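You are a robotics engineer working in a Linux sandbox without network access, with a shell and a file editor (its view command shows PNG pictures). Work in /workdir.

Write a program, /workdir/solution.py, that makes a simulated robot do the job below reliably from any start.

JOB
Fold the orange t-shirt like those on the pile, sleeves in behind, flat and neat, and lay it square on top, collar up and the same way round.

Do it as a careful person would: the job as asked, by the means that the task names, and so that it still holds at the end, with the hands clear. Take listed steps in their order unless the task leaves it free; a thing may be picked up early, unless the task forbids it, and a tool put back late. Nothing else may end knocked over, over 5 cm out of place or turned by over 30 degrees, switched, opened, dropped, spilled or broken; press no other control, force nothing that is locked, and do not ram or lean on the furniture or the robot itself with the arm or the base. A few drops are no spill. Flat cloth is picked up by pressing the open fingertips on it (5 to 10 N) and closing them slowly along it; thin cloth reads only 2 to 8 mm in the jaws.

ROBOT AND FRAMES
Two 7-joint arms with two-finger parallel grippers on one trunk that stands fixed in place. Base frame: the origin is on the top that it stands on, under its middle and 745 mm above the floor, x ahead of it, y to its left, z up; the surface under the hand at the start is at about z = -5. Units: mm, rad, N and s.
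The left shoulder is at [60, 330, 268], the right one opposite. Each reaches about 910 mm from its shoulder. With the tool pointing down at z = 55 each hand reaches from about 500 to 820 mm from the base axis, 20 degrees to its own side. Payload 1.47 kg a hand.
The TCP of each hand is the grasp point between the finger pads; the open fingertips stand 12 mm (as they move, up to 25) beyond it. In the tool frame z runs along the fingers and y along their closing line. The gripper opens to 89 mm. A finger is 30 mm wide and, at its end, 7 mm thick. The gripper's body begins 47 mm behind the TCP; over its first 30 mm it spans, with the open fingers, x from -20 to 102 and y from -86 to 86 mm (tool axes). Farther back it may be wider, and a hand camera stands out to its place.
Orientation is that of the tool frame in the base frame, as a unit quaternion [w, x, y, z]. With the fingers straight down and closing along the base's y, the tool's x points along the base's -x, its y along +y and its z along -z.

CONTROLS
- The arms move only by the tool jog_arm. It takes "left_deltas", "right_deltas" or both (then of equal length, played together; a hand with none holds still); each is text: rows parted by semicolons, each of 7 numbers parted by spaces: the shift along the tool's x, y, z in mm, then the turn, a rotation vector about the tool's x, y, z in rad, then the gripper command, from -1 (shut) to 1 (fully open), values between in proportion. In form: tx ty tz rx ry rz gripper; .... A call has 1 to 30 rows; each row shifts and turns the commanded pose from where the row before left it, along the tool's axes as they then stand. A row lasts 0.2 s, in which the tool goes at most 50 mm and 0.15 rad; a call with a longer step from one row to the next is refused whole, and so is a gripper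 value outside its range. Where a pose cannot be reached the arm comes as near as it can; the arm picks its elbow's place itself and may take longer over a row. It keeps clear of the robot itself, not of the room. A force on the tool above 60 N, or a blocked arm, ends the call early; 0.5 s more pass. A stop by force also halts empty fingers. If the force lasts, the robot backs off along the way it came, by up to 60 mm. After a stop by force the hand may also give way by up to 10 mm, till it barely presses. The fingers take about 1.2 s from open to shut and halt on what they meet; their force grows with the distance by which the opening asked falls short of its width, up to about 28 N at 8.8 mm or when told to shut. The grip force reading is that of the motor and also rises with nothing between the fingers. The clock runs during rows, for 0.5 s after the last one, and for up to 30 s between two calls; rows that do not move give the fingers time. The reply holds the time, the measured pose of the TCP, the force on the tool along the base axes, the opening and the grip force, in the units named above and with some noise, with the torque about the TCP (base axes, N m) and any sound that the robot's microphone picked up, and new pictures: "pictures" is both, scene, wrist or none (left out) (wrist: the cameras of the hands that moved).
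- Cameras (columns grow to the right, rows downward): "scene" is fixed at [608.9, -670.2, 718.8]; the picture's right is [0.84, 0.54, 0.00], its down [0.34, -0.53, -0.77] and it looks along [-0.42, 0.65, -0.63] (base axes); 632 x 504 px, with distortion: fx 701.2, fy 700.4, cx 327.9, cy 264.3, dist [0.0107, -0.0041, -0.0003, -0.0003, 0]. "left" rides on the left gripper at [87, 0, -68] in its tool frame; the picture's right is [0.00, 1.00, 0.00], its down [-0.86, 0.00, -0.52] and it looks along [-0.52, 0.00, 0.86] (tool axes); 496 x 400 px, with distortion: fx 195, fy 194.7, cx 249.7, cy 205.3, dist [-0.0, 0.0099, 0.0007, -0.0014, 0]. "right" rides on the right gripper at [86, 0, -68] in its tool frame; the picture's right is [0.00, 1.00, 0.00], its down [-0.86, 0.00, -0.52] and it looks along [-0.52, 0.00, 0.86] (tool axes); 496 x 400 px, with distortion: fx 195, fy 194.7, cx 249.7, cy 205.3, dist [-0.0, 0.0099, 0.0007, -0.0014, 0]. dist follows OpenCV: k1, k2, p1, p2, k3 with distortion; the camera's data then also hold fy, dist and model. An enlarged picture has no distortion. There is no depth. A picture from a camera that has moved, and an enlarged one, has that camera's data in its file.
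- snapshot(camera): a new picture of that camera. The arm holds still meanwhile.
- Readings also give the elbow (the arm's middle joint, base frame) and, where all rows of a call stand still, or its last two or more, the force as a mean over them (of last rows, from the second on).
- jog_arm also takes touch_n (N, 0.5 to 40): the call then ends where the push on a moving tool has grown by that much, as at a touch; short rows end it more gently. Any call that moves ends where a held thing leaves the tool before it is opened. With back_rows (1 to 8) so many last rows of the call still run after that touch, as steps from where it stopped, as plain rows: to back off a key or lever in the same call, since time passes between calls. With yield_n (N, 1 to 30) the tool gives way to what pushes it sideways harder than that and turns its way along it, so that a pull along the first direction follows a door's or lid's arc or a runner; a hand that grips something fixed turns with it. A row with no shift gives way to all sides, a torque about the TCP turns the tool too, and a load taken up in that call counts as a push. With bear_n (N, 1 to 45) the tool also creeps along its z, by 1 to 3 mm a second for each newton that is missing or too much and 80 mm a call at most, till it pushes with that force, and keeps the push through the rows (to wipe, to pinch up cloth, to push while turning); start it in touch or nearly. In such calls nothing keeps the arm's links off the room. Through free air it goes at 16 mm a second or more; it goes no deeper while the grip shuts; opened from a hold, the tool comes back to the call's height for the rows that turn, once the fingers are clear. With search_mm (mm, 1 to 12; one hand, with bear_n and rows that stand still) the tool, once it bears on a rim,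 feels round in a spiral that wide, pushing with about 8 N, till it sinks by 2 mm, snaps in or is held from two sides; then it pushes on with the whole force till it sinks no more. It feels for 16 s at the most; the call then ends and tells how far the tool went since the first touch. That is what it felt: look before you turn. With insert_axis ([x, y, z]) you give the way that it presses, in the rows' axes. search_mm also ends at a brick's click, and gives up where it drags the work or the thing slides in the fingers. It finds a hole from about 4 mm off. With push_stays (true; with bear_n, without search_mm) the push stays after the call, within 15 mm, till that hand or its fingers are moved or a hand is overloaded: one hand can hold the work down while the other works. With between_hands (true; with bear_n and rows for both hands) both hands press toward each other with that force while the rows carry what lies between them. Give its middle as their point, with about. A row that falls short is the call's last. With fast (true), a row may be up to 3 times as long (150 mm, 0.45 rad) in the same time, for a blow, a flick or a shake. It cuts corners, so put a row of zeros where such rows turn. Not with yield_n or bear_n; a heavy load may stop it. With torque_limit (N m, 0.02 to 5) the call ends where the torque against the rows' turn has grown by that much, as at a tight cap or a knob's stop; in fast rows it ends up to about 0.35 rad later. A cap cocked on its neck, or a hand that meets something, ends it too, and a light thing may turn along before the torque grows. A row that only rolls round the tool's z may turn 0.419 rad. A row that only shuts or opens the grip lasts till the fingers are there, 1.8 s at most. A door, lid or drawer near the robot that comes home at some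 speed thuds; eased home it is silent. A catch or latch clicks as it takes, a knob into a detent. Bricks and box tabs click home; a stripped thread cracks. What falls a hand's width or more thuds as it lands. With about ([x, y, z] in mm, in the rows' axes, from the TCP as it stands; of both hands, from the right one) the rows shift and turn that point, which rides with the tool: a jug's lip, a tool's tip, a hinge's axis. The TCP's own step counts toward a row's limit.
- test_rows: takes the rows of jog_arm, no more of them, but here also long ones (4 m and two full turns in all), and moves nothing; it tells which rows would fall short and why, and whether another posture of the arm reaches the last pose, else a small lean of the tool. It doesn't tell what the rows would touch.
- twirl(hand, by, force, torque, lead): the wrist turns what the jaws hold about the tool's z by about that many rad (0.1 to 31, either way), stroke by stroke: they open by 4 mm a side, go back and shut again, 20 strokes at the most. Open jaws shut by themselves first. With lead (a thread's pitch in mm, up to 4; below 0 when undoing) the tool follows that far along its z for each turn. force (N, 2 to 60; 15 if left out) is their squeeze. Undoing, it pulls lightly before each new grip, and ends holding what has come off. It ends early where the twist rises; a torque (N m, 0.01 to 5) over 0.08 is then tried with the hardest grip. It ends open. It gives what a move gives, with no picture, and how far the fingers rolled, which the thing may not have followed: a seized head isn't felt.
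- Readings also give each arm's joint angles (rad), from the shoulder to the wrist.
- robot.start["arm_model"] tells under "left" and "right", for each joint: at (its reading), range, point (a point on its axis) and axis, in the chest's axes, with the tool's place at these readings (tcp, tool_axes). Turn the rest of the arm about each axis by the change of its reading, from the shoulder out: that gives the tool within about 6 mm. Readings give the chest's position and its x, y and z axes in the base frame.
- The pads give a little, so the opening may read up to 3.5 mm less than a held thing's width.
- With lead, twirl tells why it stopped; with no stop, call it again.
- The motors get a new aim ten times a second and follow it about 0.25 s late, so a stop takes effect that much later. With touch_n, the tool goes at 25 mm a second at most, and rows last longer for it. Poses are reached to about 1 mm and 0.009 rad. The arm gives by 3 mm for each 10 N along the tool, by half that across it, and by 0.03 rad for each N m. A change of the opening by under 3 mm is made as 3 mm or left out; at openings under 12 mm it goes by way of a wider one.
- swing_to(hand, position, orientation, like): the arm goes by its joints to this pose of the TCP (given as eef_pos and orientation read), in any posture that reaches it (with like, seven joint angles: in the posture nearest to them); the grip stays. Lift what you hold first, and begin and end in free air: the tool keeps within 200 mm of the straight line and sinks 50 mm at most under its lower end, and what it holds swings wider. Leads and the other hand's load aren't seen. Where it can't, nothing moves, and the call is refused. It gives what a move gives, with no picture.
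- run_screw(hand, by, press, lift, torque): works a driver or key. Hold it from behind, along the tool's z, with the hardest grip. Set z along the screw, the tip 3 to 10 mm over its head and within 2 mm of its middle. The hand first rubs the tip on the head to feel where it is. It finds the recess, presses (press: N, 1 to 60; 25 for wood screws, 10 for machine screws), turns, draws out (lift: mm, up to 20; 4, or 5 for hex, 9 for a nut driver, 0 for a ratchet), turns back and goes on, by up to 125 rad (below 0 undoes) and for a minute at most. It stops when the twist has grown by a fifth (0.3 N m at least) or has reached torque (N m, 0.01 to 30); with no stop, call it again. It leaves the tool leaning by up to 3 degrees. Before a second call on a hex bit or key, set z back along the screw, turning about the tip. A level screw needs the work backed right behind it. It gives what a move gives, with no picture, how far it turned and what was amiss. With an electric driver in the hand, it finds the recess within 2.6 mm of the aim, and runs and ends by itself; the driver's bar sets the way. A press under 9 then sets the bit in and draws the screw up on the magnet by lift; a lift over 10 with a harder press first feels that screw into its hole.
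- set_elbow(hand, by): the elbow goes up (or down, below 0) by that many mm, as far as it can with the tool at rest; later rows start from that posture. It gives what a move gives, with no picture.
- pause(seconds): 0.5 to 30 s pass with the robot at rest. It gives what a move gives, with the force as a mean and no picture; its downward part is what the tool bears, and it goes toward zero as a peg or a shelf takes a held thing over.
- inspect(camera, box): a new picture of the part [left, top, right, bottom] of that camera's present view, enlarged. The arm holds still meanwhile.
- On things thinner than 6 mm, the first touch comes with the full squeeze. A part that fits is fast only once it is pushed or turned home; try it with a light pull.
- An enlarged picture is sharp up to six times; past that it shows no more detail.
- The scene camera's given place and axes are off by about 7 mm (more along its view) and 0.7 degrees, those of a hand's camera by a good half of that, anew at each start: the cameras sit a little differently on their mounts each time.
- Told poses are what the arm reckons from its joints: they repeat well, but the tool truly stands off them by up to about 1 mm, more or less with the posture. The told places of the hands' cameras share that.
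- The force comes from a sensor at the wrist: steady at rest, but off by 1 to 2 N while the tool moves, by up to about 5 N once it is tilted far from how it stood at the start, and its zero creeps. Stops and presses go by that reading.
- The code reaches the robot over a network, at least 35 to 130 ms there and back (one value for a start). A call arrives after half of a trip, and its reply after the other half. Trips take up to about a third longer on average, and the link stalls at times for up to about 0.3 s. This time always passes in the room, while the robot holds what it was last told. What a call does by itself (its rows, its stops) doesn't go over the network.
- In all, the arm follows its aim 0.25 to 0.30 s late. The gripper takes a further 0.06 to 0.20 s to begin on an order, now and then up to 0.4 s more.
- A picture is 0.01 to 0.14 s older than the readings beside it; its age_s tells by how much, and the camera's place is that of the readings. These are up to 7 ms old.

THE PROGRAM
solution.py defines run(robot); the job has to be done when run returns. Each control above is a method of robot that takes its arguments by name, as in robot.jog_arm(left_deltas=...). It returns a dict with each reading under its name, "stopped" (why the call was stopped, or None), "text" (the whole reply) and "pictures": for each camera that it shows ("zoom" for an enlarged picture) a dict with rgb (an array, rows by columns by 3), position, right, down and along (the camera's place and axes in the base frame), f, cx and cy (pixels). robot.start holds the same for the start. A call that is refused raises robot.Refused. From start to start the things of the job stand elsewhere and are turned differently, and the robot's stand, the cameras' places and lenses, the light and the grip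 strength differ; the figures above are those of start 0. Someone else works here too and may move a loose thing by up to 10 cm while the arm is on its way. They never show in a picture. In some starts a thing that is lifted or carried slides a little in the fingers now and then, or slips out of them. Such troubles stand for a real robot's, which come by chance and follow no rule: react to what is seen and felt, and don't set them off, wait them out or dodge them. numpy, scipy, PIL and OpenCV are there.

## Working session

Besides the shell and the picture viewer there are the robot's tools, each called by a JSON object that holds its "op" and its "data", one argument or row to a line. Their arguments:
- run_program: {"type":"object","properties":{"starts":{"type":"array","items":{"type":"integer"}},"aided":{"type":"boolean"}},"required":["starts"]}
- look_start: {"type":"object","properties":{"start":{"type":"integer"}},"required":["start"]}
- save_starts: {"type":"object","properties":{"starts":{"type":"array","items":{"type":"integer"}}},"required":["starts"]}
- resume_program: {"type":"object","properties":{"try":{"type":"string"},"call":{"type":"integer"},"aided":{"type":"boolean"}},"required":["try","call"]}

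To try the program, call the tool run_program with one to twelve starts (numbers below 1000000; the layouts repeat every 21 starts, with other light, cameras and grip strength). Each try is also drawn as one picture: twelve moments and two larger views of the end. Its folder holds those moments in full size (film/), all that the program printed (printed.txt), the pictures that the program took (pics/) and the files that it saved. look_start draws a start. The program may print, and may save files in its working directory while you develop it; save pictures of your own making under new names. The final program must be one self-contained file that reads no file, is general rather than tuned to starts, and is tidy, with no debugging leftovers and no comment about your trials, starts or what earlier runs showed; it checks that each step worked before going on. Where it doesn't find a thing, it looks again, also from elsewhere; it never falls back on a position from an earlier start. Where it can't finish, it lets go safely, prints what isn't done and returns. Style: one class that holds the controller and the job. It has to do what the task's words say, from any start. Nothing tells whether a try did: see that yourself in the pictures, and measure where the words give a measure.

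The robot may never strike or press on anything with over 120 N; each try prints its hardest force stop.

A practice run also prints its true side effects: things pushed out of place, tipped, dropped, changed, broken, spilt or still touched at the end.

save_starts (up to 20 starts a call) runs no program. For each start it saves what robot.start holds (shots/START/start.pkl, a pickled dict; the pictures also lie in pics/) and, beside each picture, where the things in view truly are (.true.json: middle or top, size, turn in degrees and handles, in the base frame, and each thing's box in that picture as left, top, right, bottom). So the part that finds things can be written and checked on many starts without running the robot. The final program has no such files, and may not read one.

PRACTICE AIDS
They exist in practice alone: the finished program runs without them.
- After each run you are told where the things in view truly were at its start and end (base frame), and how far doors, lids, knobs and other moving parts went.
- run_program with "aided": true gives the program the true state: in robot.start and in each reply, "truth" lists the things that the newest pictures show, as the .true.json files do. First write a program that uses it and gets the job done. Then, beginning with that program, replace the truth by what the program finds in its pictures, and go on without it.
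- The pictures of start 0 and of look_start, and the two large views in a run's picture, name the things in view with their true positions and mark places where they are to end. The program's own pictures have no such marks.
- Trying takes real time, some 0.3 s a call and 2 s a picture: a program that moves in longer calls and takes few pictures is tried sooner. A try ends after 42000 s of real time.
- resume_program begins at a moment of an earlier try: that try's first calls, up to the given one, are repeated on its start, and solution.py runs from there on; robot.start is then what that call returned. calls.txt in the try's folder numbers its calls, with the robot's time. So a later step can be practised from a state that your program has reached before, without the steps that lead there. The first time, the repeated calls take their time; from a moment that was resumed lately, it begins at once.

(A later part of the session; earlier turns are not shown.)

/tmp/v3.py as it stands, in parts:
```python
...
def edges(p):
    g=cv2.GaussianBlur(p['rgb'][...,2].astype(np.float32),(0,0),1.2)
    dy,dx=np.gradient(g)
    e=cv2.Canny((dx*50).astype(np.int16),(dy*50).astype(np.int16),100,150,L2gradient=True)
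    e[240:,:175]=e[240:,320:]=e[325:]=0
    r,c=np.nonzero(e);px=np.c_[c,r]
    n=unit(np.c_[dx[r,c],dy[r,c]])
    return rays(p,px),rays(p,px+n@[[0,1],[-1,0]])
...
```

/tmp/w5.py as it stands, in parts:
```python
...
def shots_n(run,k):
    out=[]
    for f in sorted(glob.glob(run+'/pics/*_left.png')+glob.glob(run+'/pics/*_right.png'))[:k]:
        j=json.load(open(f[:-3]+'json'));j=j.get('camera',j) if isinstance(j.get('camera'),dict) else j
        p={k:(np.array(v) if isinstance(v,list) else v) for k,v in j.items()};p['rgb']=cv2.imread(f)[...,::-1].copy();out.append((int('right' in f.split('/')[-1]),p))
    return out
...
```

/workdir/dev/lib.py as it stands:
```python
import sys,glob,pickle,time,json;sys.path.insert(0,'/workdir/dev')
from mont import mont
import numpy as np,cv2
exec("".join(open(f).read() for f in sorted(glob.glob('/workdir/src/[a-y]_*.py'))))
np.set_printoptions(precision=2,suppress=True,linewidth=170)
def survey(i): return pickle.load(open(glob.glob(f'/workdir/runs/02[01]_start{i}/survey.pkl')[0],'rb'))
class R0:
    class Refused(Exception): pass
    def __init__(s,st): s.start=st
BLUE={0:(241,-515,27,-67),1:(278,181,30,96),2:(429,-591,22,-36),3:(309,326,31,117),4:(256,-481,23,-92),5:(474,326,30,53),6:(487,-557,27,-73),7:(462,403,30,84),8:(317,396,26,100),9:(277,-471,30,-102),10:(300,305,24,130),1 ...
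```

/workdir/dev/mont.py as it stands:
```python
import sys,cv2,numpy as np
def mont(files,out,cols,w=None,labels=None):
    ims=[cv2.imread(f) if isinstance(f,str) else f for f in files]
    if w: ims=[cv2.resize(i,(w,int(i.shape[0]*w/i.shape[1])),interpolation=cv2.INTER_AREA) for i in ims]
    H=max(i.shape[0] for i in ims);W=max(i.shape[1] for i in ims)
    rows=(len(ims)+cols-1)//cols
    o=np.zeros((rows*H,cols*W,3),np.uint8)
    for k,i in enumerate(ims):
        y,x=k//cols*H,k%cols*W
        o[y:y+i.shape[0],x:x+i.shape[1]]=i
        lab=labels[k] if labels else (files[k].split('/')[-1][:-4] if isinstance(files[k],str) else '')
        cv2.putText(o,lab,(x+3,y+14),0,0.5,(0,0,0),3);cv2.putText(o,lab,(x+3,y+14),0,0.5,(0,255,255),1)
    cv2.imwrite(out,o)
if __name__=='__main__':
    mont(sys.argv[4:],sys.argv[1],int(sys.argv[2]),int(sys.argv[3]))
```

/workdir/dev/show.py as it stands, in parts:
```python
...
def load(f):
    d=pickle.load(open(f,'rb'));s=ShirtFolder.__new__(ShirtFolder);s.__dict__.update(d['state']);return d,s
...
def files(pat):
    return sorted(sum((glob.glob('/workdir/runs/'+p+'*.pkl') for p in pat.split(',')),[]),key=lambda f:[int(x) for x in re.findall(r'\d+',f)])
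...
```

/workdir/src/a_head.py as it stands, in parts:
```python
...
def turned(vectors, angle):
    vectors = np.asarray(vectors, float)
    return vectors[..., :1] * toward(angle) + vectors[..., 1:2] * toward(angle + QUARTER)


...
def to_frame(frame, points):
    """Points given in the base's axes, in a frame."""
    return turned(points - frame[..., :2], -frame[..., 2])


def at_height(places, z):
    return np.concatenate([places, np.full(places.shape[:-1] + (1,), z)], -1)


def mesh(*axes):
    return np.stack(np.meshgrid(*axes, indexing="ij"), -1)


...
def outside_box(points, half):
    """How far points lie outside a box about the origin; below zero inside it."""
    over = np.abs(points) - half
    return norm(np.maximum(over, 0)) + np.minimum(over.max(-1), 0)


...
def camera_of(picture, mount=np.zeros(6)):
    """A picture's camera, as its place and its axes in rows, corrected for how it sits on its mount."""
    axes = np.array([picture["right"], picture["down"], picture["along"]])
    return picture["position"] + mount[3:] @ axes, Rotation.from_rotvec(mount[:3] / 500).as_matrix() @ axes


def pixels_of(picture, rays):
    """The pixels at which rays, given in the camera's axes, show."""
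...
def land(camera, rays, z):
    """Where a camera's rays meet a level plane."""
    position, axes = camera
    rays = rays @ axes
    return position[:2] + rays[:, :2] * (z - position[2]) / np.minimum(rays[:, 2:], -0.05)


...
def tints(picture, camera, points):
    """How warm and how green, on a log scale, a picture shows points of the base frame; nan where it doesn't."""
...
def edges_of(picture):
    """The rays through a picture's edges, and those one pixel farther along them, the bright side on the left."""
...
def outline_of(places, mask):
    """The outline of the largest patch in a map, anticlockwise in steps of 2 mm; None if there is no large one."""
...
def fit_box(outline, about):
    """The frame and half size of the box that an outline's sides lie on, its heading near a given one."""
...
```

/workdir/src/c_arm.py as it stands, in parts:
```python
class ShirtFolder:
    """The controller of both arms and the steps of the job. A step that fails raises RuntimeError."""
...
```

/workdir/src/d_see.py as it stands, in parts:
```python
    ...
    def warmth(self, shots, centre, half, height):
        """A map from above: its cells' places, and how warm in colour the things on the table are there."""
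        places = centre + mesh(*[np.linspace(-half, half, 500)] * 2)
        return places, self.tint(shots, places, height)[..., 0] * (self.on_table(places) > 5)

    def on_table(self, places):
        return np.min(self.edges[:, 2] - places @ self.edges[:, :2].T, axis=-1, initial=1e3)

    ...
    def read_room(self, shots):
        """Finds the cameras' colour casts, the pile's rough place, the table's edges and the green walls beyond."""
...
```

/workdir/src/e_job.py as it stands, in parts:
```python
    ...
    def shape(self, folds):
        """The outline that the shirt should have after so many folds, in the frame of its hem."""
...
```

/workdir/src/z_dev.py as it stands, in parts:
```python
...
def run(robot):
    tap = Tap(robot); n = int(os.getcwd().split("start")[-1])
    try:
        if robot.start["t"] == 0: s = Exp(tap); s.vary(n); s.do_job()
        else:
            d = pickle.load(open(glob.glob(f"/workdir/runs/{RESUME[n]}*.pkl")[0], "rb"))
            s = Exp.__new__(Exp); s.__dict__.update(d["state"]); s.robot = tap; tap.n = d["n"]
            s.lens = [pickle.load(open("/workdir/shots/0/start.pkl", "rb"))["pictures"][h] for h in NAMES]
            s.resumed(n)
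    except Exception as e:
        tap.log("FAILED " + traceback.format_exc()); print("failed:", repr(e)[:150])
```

```bash
cd /workdir; ls runs/082_start84018 runs/082_start84018/film; cat runs/082_start84018/pics/$(ls runs/082_start84018/pics | grep zoom.json | tail -1); cat > dev/endtop.py <<'E'
"""last enlarged picture of each run, from above"""
import sys;sys.path.insert(0,'/workdir/dev')
from lib import *
def pic(f):
    j=json.load(open(f[:-3]+'json'));j=j.get('camera',j) if isinstance(j.get('camera'),dict) else j
    p={k:(np.array(v) if isinstance(v,list) else v) for k,v in j.items()};p['rgb']=cv2.imread(f)[...,::-1].copy();return p
def view(p,c,ang,z,half,size):
    ax=np.linspace(half,-half,size);P=c+turned(mesh(ax,ax),ang);cam=camera_of(p)
    px=pixels_of(p,(at_height(P,z)-cam[0])@cam[1].T).astype(np.float32)
    return cv2.remap(np.ascontiguousarray(p['rgb'][...,::-1]),px,None,cv2.INTER_LINEAR)
def orange(p,z):
    P=np.array([250,0])+mesh(*[np.linspace(-850,850,1100)]*2);w=np.nan_to_num(tints(p,camera_of(p),at_height(P,z)))
    return outline_of(P,(w[...,0]>.75)&(w[...,1]>-.08))
if __name__=='__main__':
    ims=[];L=[];size=int(sys.argv[3]) if len(sys.argv)>3 else 480
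    for r in sorted(sum((glob.glob('/workdir/runs/'+q) for q in sys.argv[1].split(',')),[])):
        n=int(r.split('start')[1]);b=BLUE.get(n%21,(0,0,26,96));z=b[2]+22;p=pic(sorted(glob.glob(r+'/pics/*_zoom.png'))[-1])
        o=orange(p,z);fr,h=fit_box(o,np.radians(b[3]+90));q=to_frame(fr,o);im=view(p,fr[:2],fr[2],z,160,size)
        k=size/320;cv2.rectangle(im,(int(size/2-94.5*k),int(size/2-114.5*k)),(int(size/2+94.5*k),int(size/2+114.5*k)),(255,255,255),1);cv2.line(im,(size//2,30),(size//2,110),(255,255,255),1)
        ims.append(im);L.append(f"{n} {np.ptp(q,axis=0).round().astype(int)} jut {outside_box(q,h).max():.0f}")
    mont(ims,'/workdir/dev/m.png',int(sys.argv[2]) if len(sys.argv)>2 else 4,labels=L)
E
python3 dev/endtop.py '082*'
```

```text
runs/082_start84018:
calls.txt
film
film.png
pics
printed.txt
solution.py

runs/082_start84018/film:
00_0s.png
01_19s.png
02_38s.png
03_49s.png
04_111s.png
05_134s.png
06_187s.png
07_227s.png
08_272s.png
09_304s.png
10_384s.png
11_442s.png
{"position": [176.4, -90.5, 551.4], "right": [0.0028, -1.0, 0.0017], "down": [-0.8536, -0.0014, 0.5209], "along": [-0.5209, -0.003, -0.8536], "f": 495.9, "cx": 226.5, "cy": 517.2, "age_s": 0.114}
```

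View /workdir/dev/m.png

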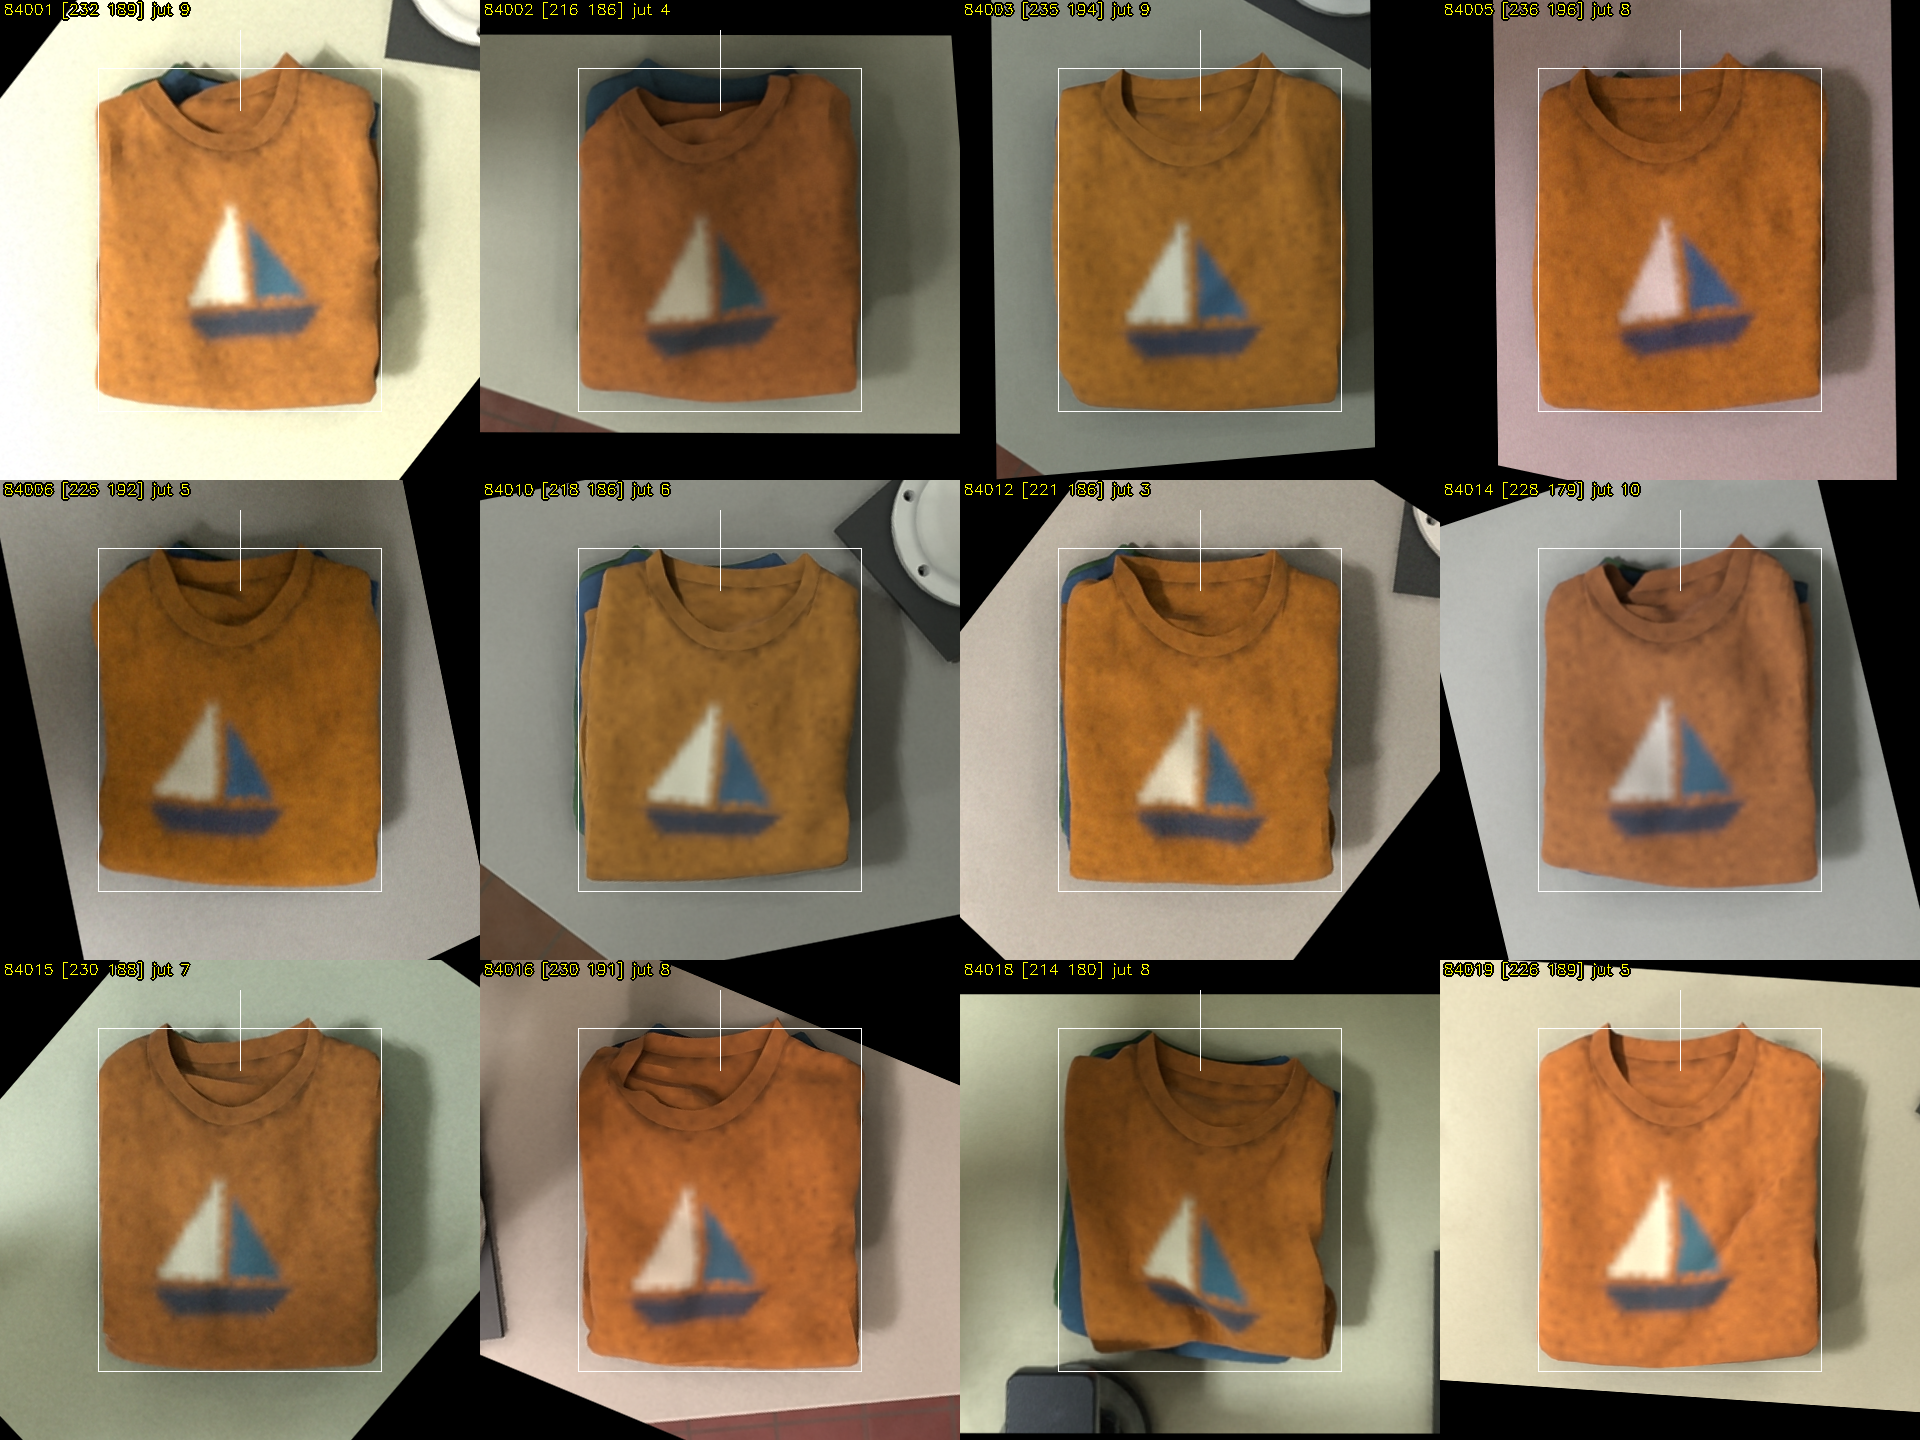

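```bash
cd /workdir && cat > dev/zs.py <<'E'
"""all enlarged pictures of a run from above"""
import sys;sys.path.insert(0,'/workdir/dev')
from endtop import *
r=glob.glob('/workdir/runs/'+sys.argv[1])[0];size=int(sys.argv[3]);half=float(sys.argv[4]);F=sorted(glob.glob(r+'/pics/*_zoom.png'),key=lambda f:int(f.split('/')[-1].split('_')[0]))[int(sys.argv[5]) if len(sys.argv)>5 else 0:];ims=[]
calls=[l.split()[0] for l in open(r+'/calls.txt') if 'inspect' in l][-len(F):]
for f in F:
    p=pic(f);h,w=p['rgb'].shape[:2];c=land(camera_of(p),np.array([[(w/2-p['cx'])/p['f'],(h/2-p['cy'])/p['f'],1]]),0)[0]
    o=orange(p,5);c=c if o is None else (o.min(0)+o.max(0))/2
    ims.append(view(p,c,0,5,half,size))
mont(ims,'/workdir/dev/'+(sys.argv[6] if len(sys.argv)>6 else 'm.png'),int(sys.argv[2]),labels=calls)
E
python3 dev/zs.py 082_start84018 3 600 210 -6; python3 dev/zs.py 082_start84005 8 245 330 0 m2.png
```

```text
(no output)
```

View /workdir/dev/m.png

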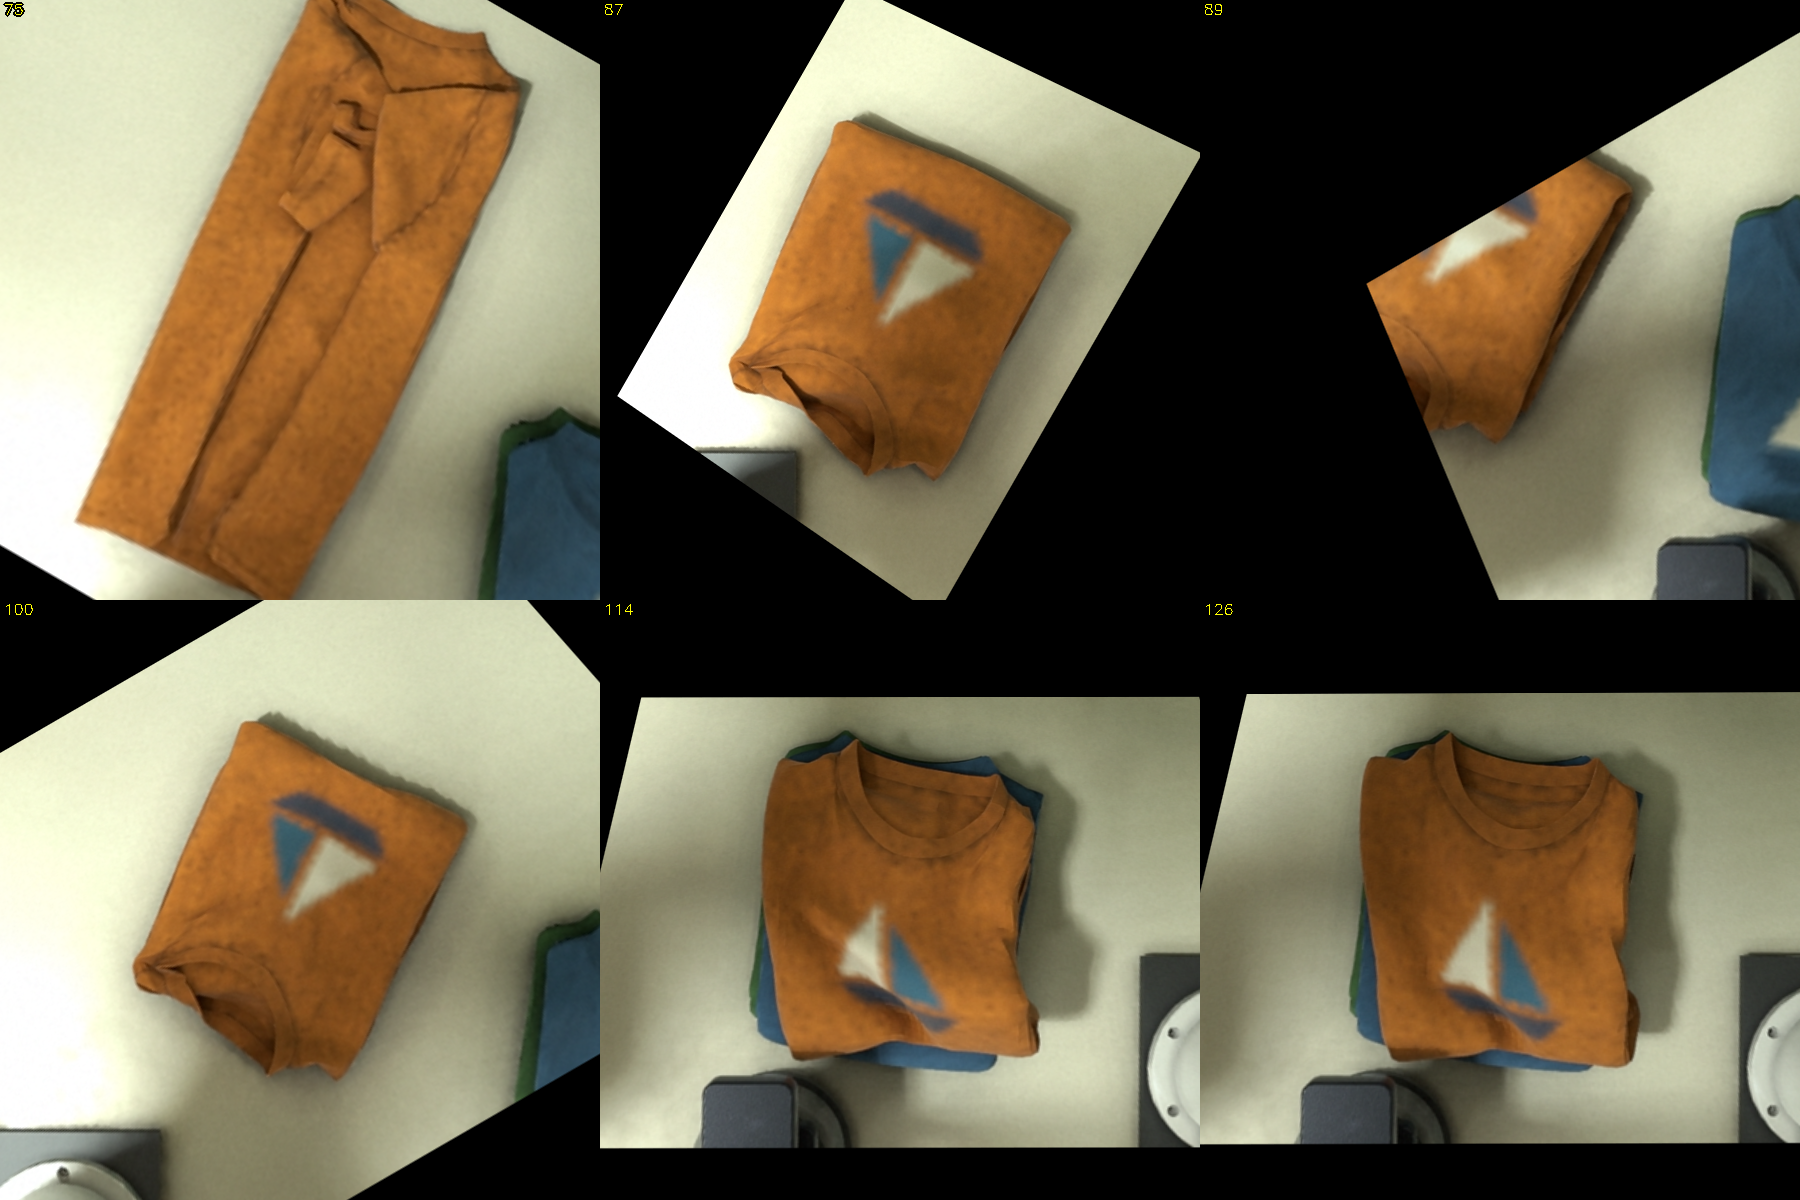

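View /workdir/dev/m2.png

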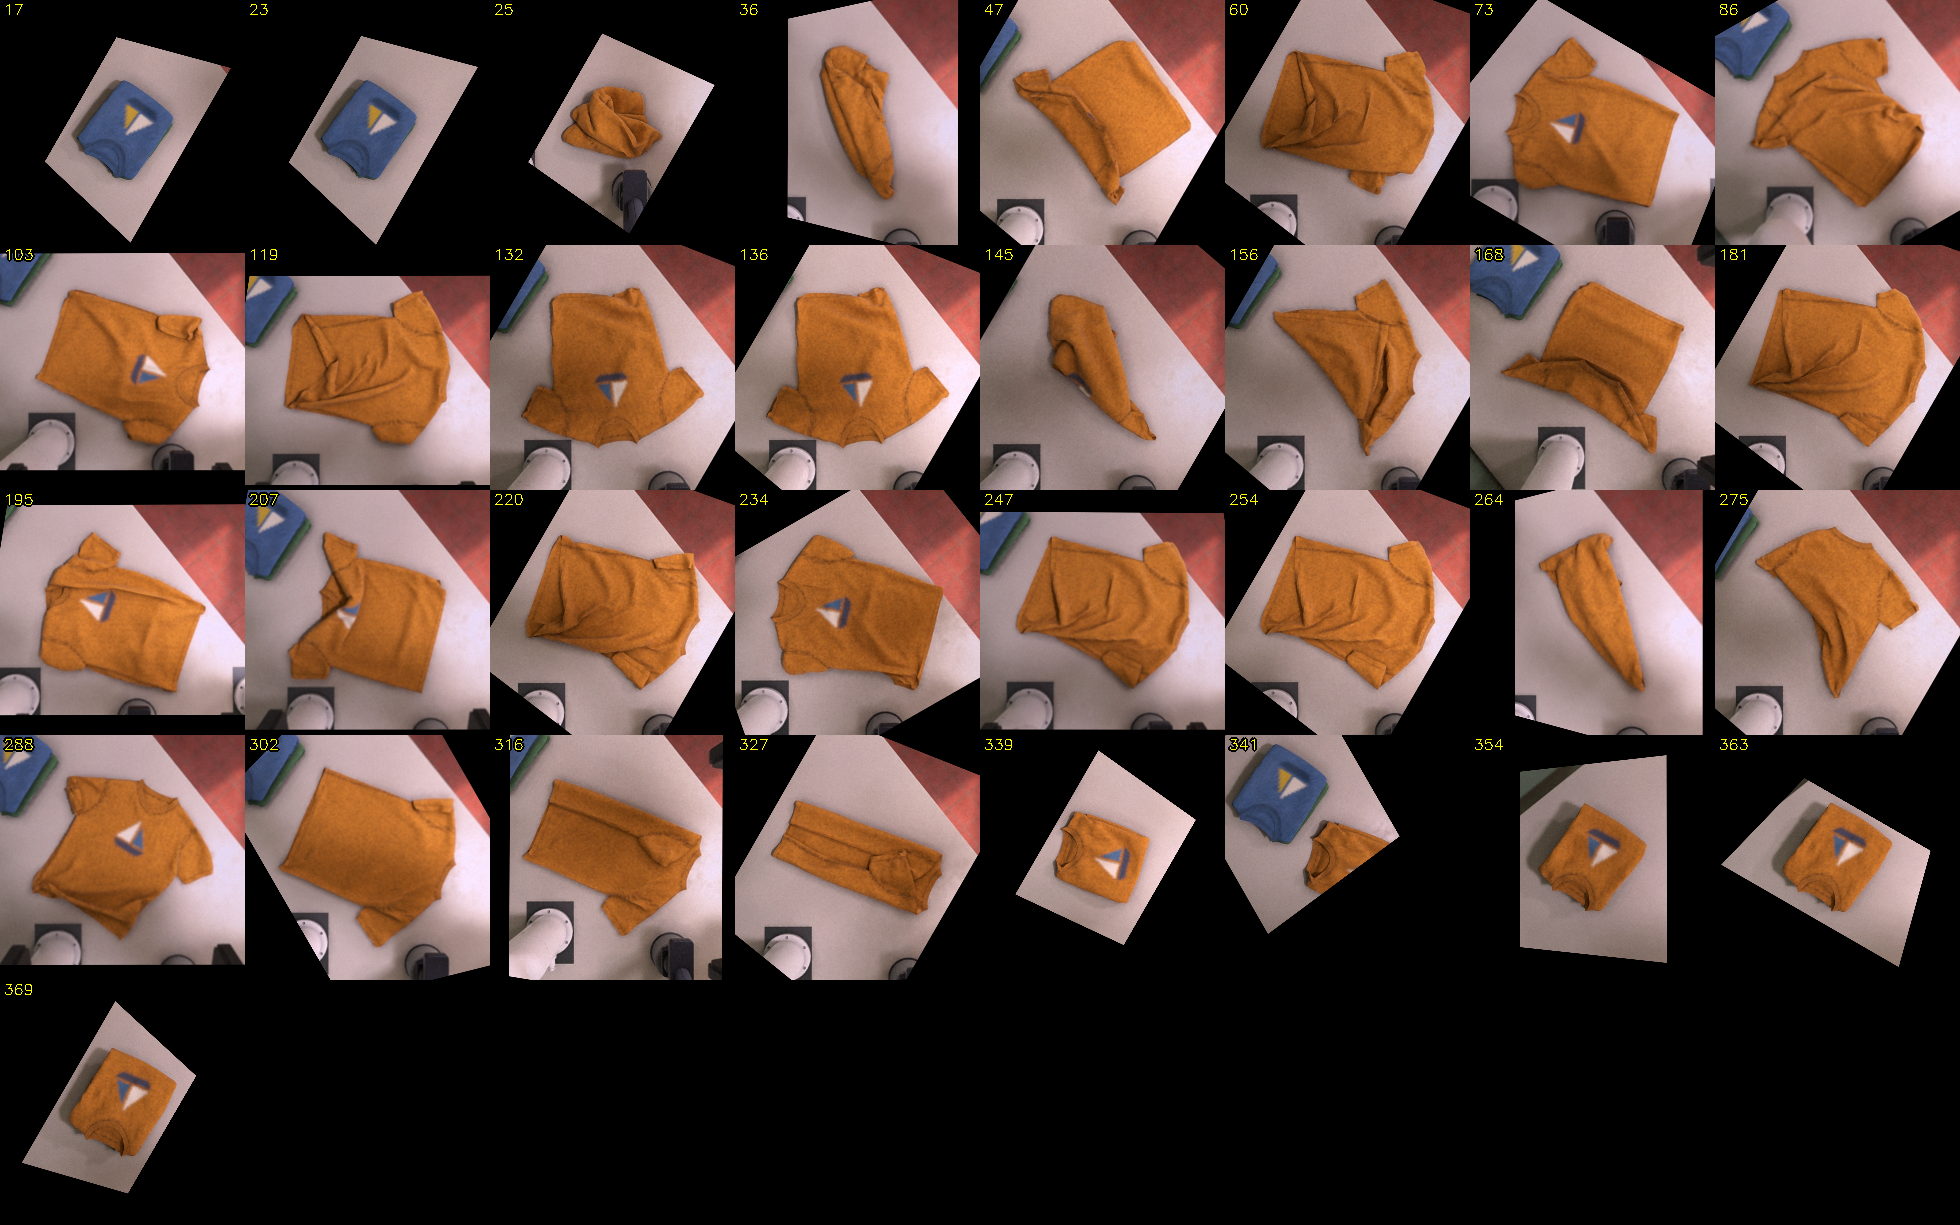

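```bash
cd /workdir && cat > /tmp/c.py <<'E'
import sys;sys.path.insert(0,'/workdir/dev');sys.path.insert(0,'/tmp')
from w5 import *
from endtop import pic
def fresh(run):
    n=int(run.split('start')[1]);s=ShirtFolder(R0(pickle.load(open('/workdir/shots/0/start.pkl','rb'))))
    s.table_z=load(files(f'07[89]_start*{n%21:03d}/01_,080_start*{n%21:03d}/01_')[0])[1].table_z
    sh=shots_n(run,12 if n>60000 else 10);s.read_room(sh);return s,sh,n
if __name__=='__main__':
  for run in sorted(sum((glob.glob('/workdir/runs/'+q) for q in sys.argv[1].split(',')),[])):
    s,sh,n=fresh(run);p=pic(sorted(glob.glob(run+'/pics/*_zoom.png'))[0]);out=[]
    for h in (0,1):
        pl,w=s.warmth([(h,p)],s.pile[:2],220,31);fr,hf=fit_box(outline_of(pl,w<-.3),np.radians(BLUE[n%21][3]+90));out.append(to_frame(fr,np.array(BLUE[n%21][:2],float)).round())
    print(n,(s.edges[:2,2]+s.edges[2:,2]).round(),*out,s.mount.round(1).tolist(),flush=True)
    if n==84005:
        im=np.zeros((1200,1200,3),np.uint8);P=np.array([200,100])+mesh(*[np.linspace(-900,900,1200)]*2)
        im[np.abs(s.on_table(P))<1]=(0,0,255)
        for i,(h,p) in enumerate(sh):
            e=edges_of(p);pts=land(camera_of(p,s.mount[h]),e[0],s.table_z);q=((pts-(200,100)+900)/1.5).astype(int);q=q[((q>=0)&(q<1200)).all(1)]
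            im[q[:,0],q[:,1]]=(255,255,255) if h else (255,200,0)
        cv2.imwrite('/workdir/dev/m.png',im)
E
python3 /tmp/c.py '082*,*start21005,*start63005'; python3 dev/zs.py 082_start84005 3 640 290 0 m2.png; python3 - <<'E'
import cv2,numpy as np
im=cv2.imread('/workdir/dev/m2.png');T=lambda k:im[k//3*640:k//3*640+640,k%3*640:k%3*640+640]
cv2.imwrite('/workdir/dev/m2.png',np.vstack([np.hstack([T(4),T(8),T(24)]),np.hstack([T(5),T(9),T(25)])]))
E
```

```text
21005 [1382.  761.] [ 2. -2.] [-1. -8.] [[1.1, -8.2, 11.3, -1.7, 1.5, -2.3], [4.6, 0.5, 8.4, 1.6, 4.8, -2.9]]
63005 [1374.  759.] [ 3. -1.] [  7. -10.] [[-1.0, -5.7, 10.0, -2.0, 5.6, -3.9], [5.3, -5.0, 5.8, -0.5, 6.2, 0.7]]
84001 [1356.  758.] [ 3. -2.] [ 2. -4.] [[-1.7, -0.3, -3.0, 3.1, 4.6, 3.7], [-1.3, -2.8, -0.3, 1.3, 6.9, 1.7]]
84002 [1354.  757.] [1. 8.] [ 3. -0.] [[-1.0, -1.3, -1.7, 1.0, -2.6, 6.1], [-0.2, -0.4, -0.2, -0.0, 6.0, 4.0]]
84003 [1356.  758.] [1. 2.] [-1. -1.] [[0.9, 2.4, -0.1, 0.1, 1.8, 0.8], [-1.8, 0.3, -0.1, 0.4, 1.1, 0.5]]
84005 [1371.  763.] [1. 1.] [1. 7.] [[0.7, -3.3, 6.2, 3.0, 4.6, -5.7], [-2.9, -3.7, 6.1, 3.0, 4.3, -8.3]]
84006 [1357.  757.] [12.  6.] [4. 0.] [[0.7, -2.2, -1.3, 3.3, 1.9, 3.1], [0.2, 0.6, 3.3, 0.5, -2.9, 1.3]]
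84010 [1356.  757.] [-2. -1.] [-1. -3.] [[1.1, 4.2, -0.3, 3.2, -2.0, -8.9], [-0.7, -0.4, 0.9, -3.5, -2.4, 0.7]]
84012 [1356.  756.] [4. 1.] [5. 3.] [[0.5, 5.9, -3.5, 4.6, 1.4, -0.0], [-0.9, -0.6, 2.8, -0.7, 5.6, 0.0]]
84014 [1366.  762.] [ 1. -1.] [-9. -8.] [[-2.0, -0.1, 2.6, -5.8, 2.4, -1.0], [0.7, -3.2, 2.6, 0.7, 9.0, -5.7]]
84015 [1361.  761.] [9. 4.] [ 4. -1.] [[3.2, -3.1, 3.9, -0.5, 2.1, 5.9], [2.1, 0.1, 1.8, -0.1, -1.9, 0.4]]
84016 [1359.  757.] [3. 5.] [ 4. -2.] [[3.7, 0.8, -3.4, 5.2, 0.7, -1.7], [3.2, 3.1, -0.2, 2.5, 0.7, 6.5]]
84018 [1356.  756.] [5. 0.] [ 8. -5.] [[2.9, -3.8, 1.6, -2.2, -0.8, -9.0], [-0.8, 0.3, -1.3, 2.9, 5.3, 0.8]]
84019 [1352.  758.] [1. 1.] [2. 2.] [[-0.6, 0.0, -1.5, 2.1, 4.4, -5.7], [1.6, -3.2, 1.0, 0.4, 2.7, -3.5]]
```

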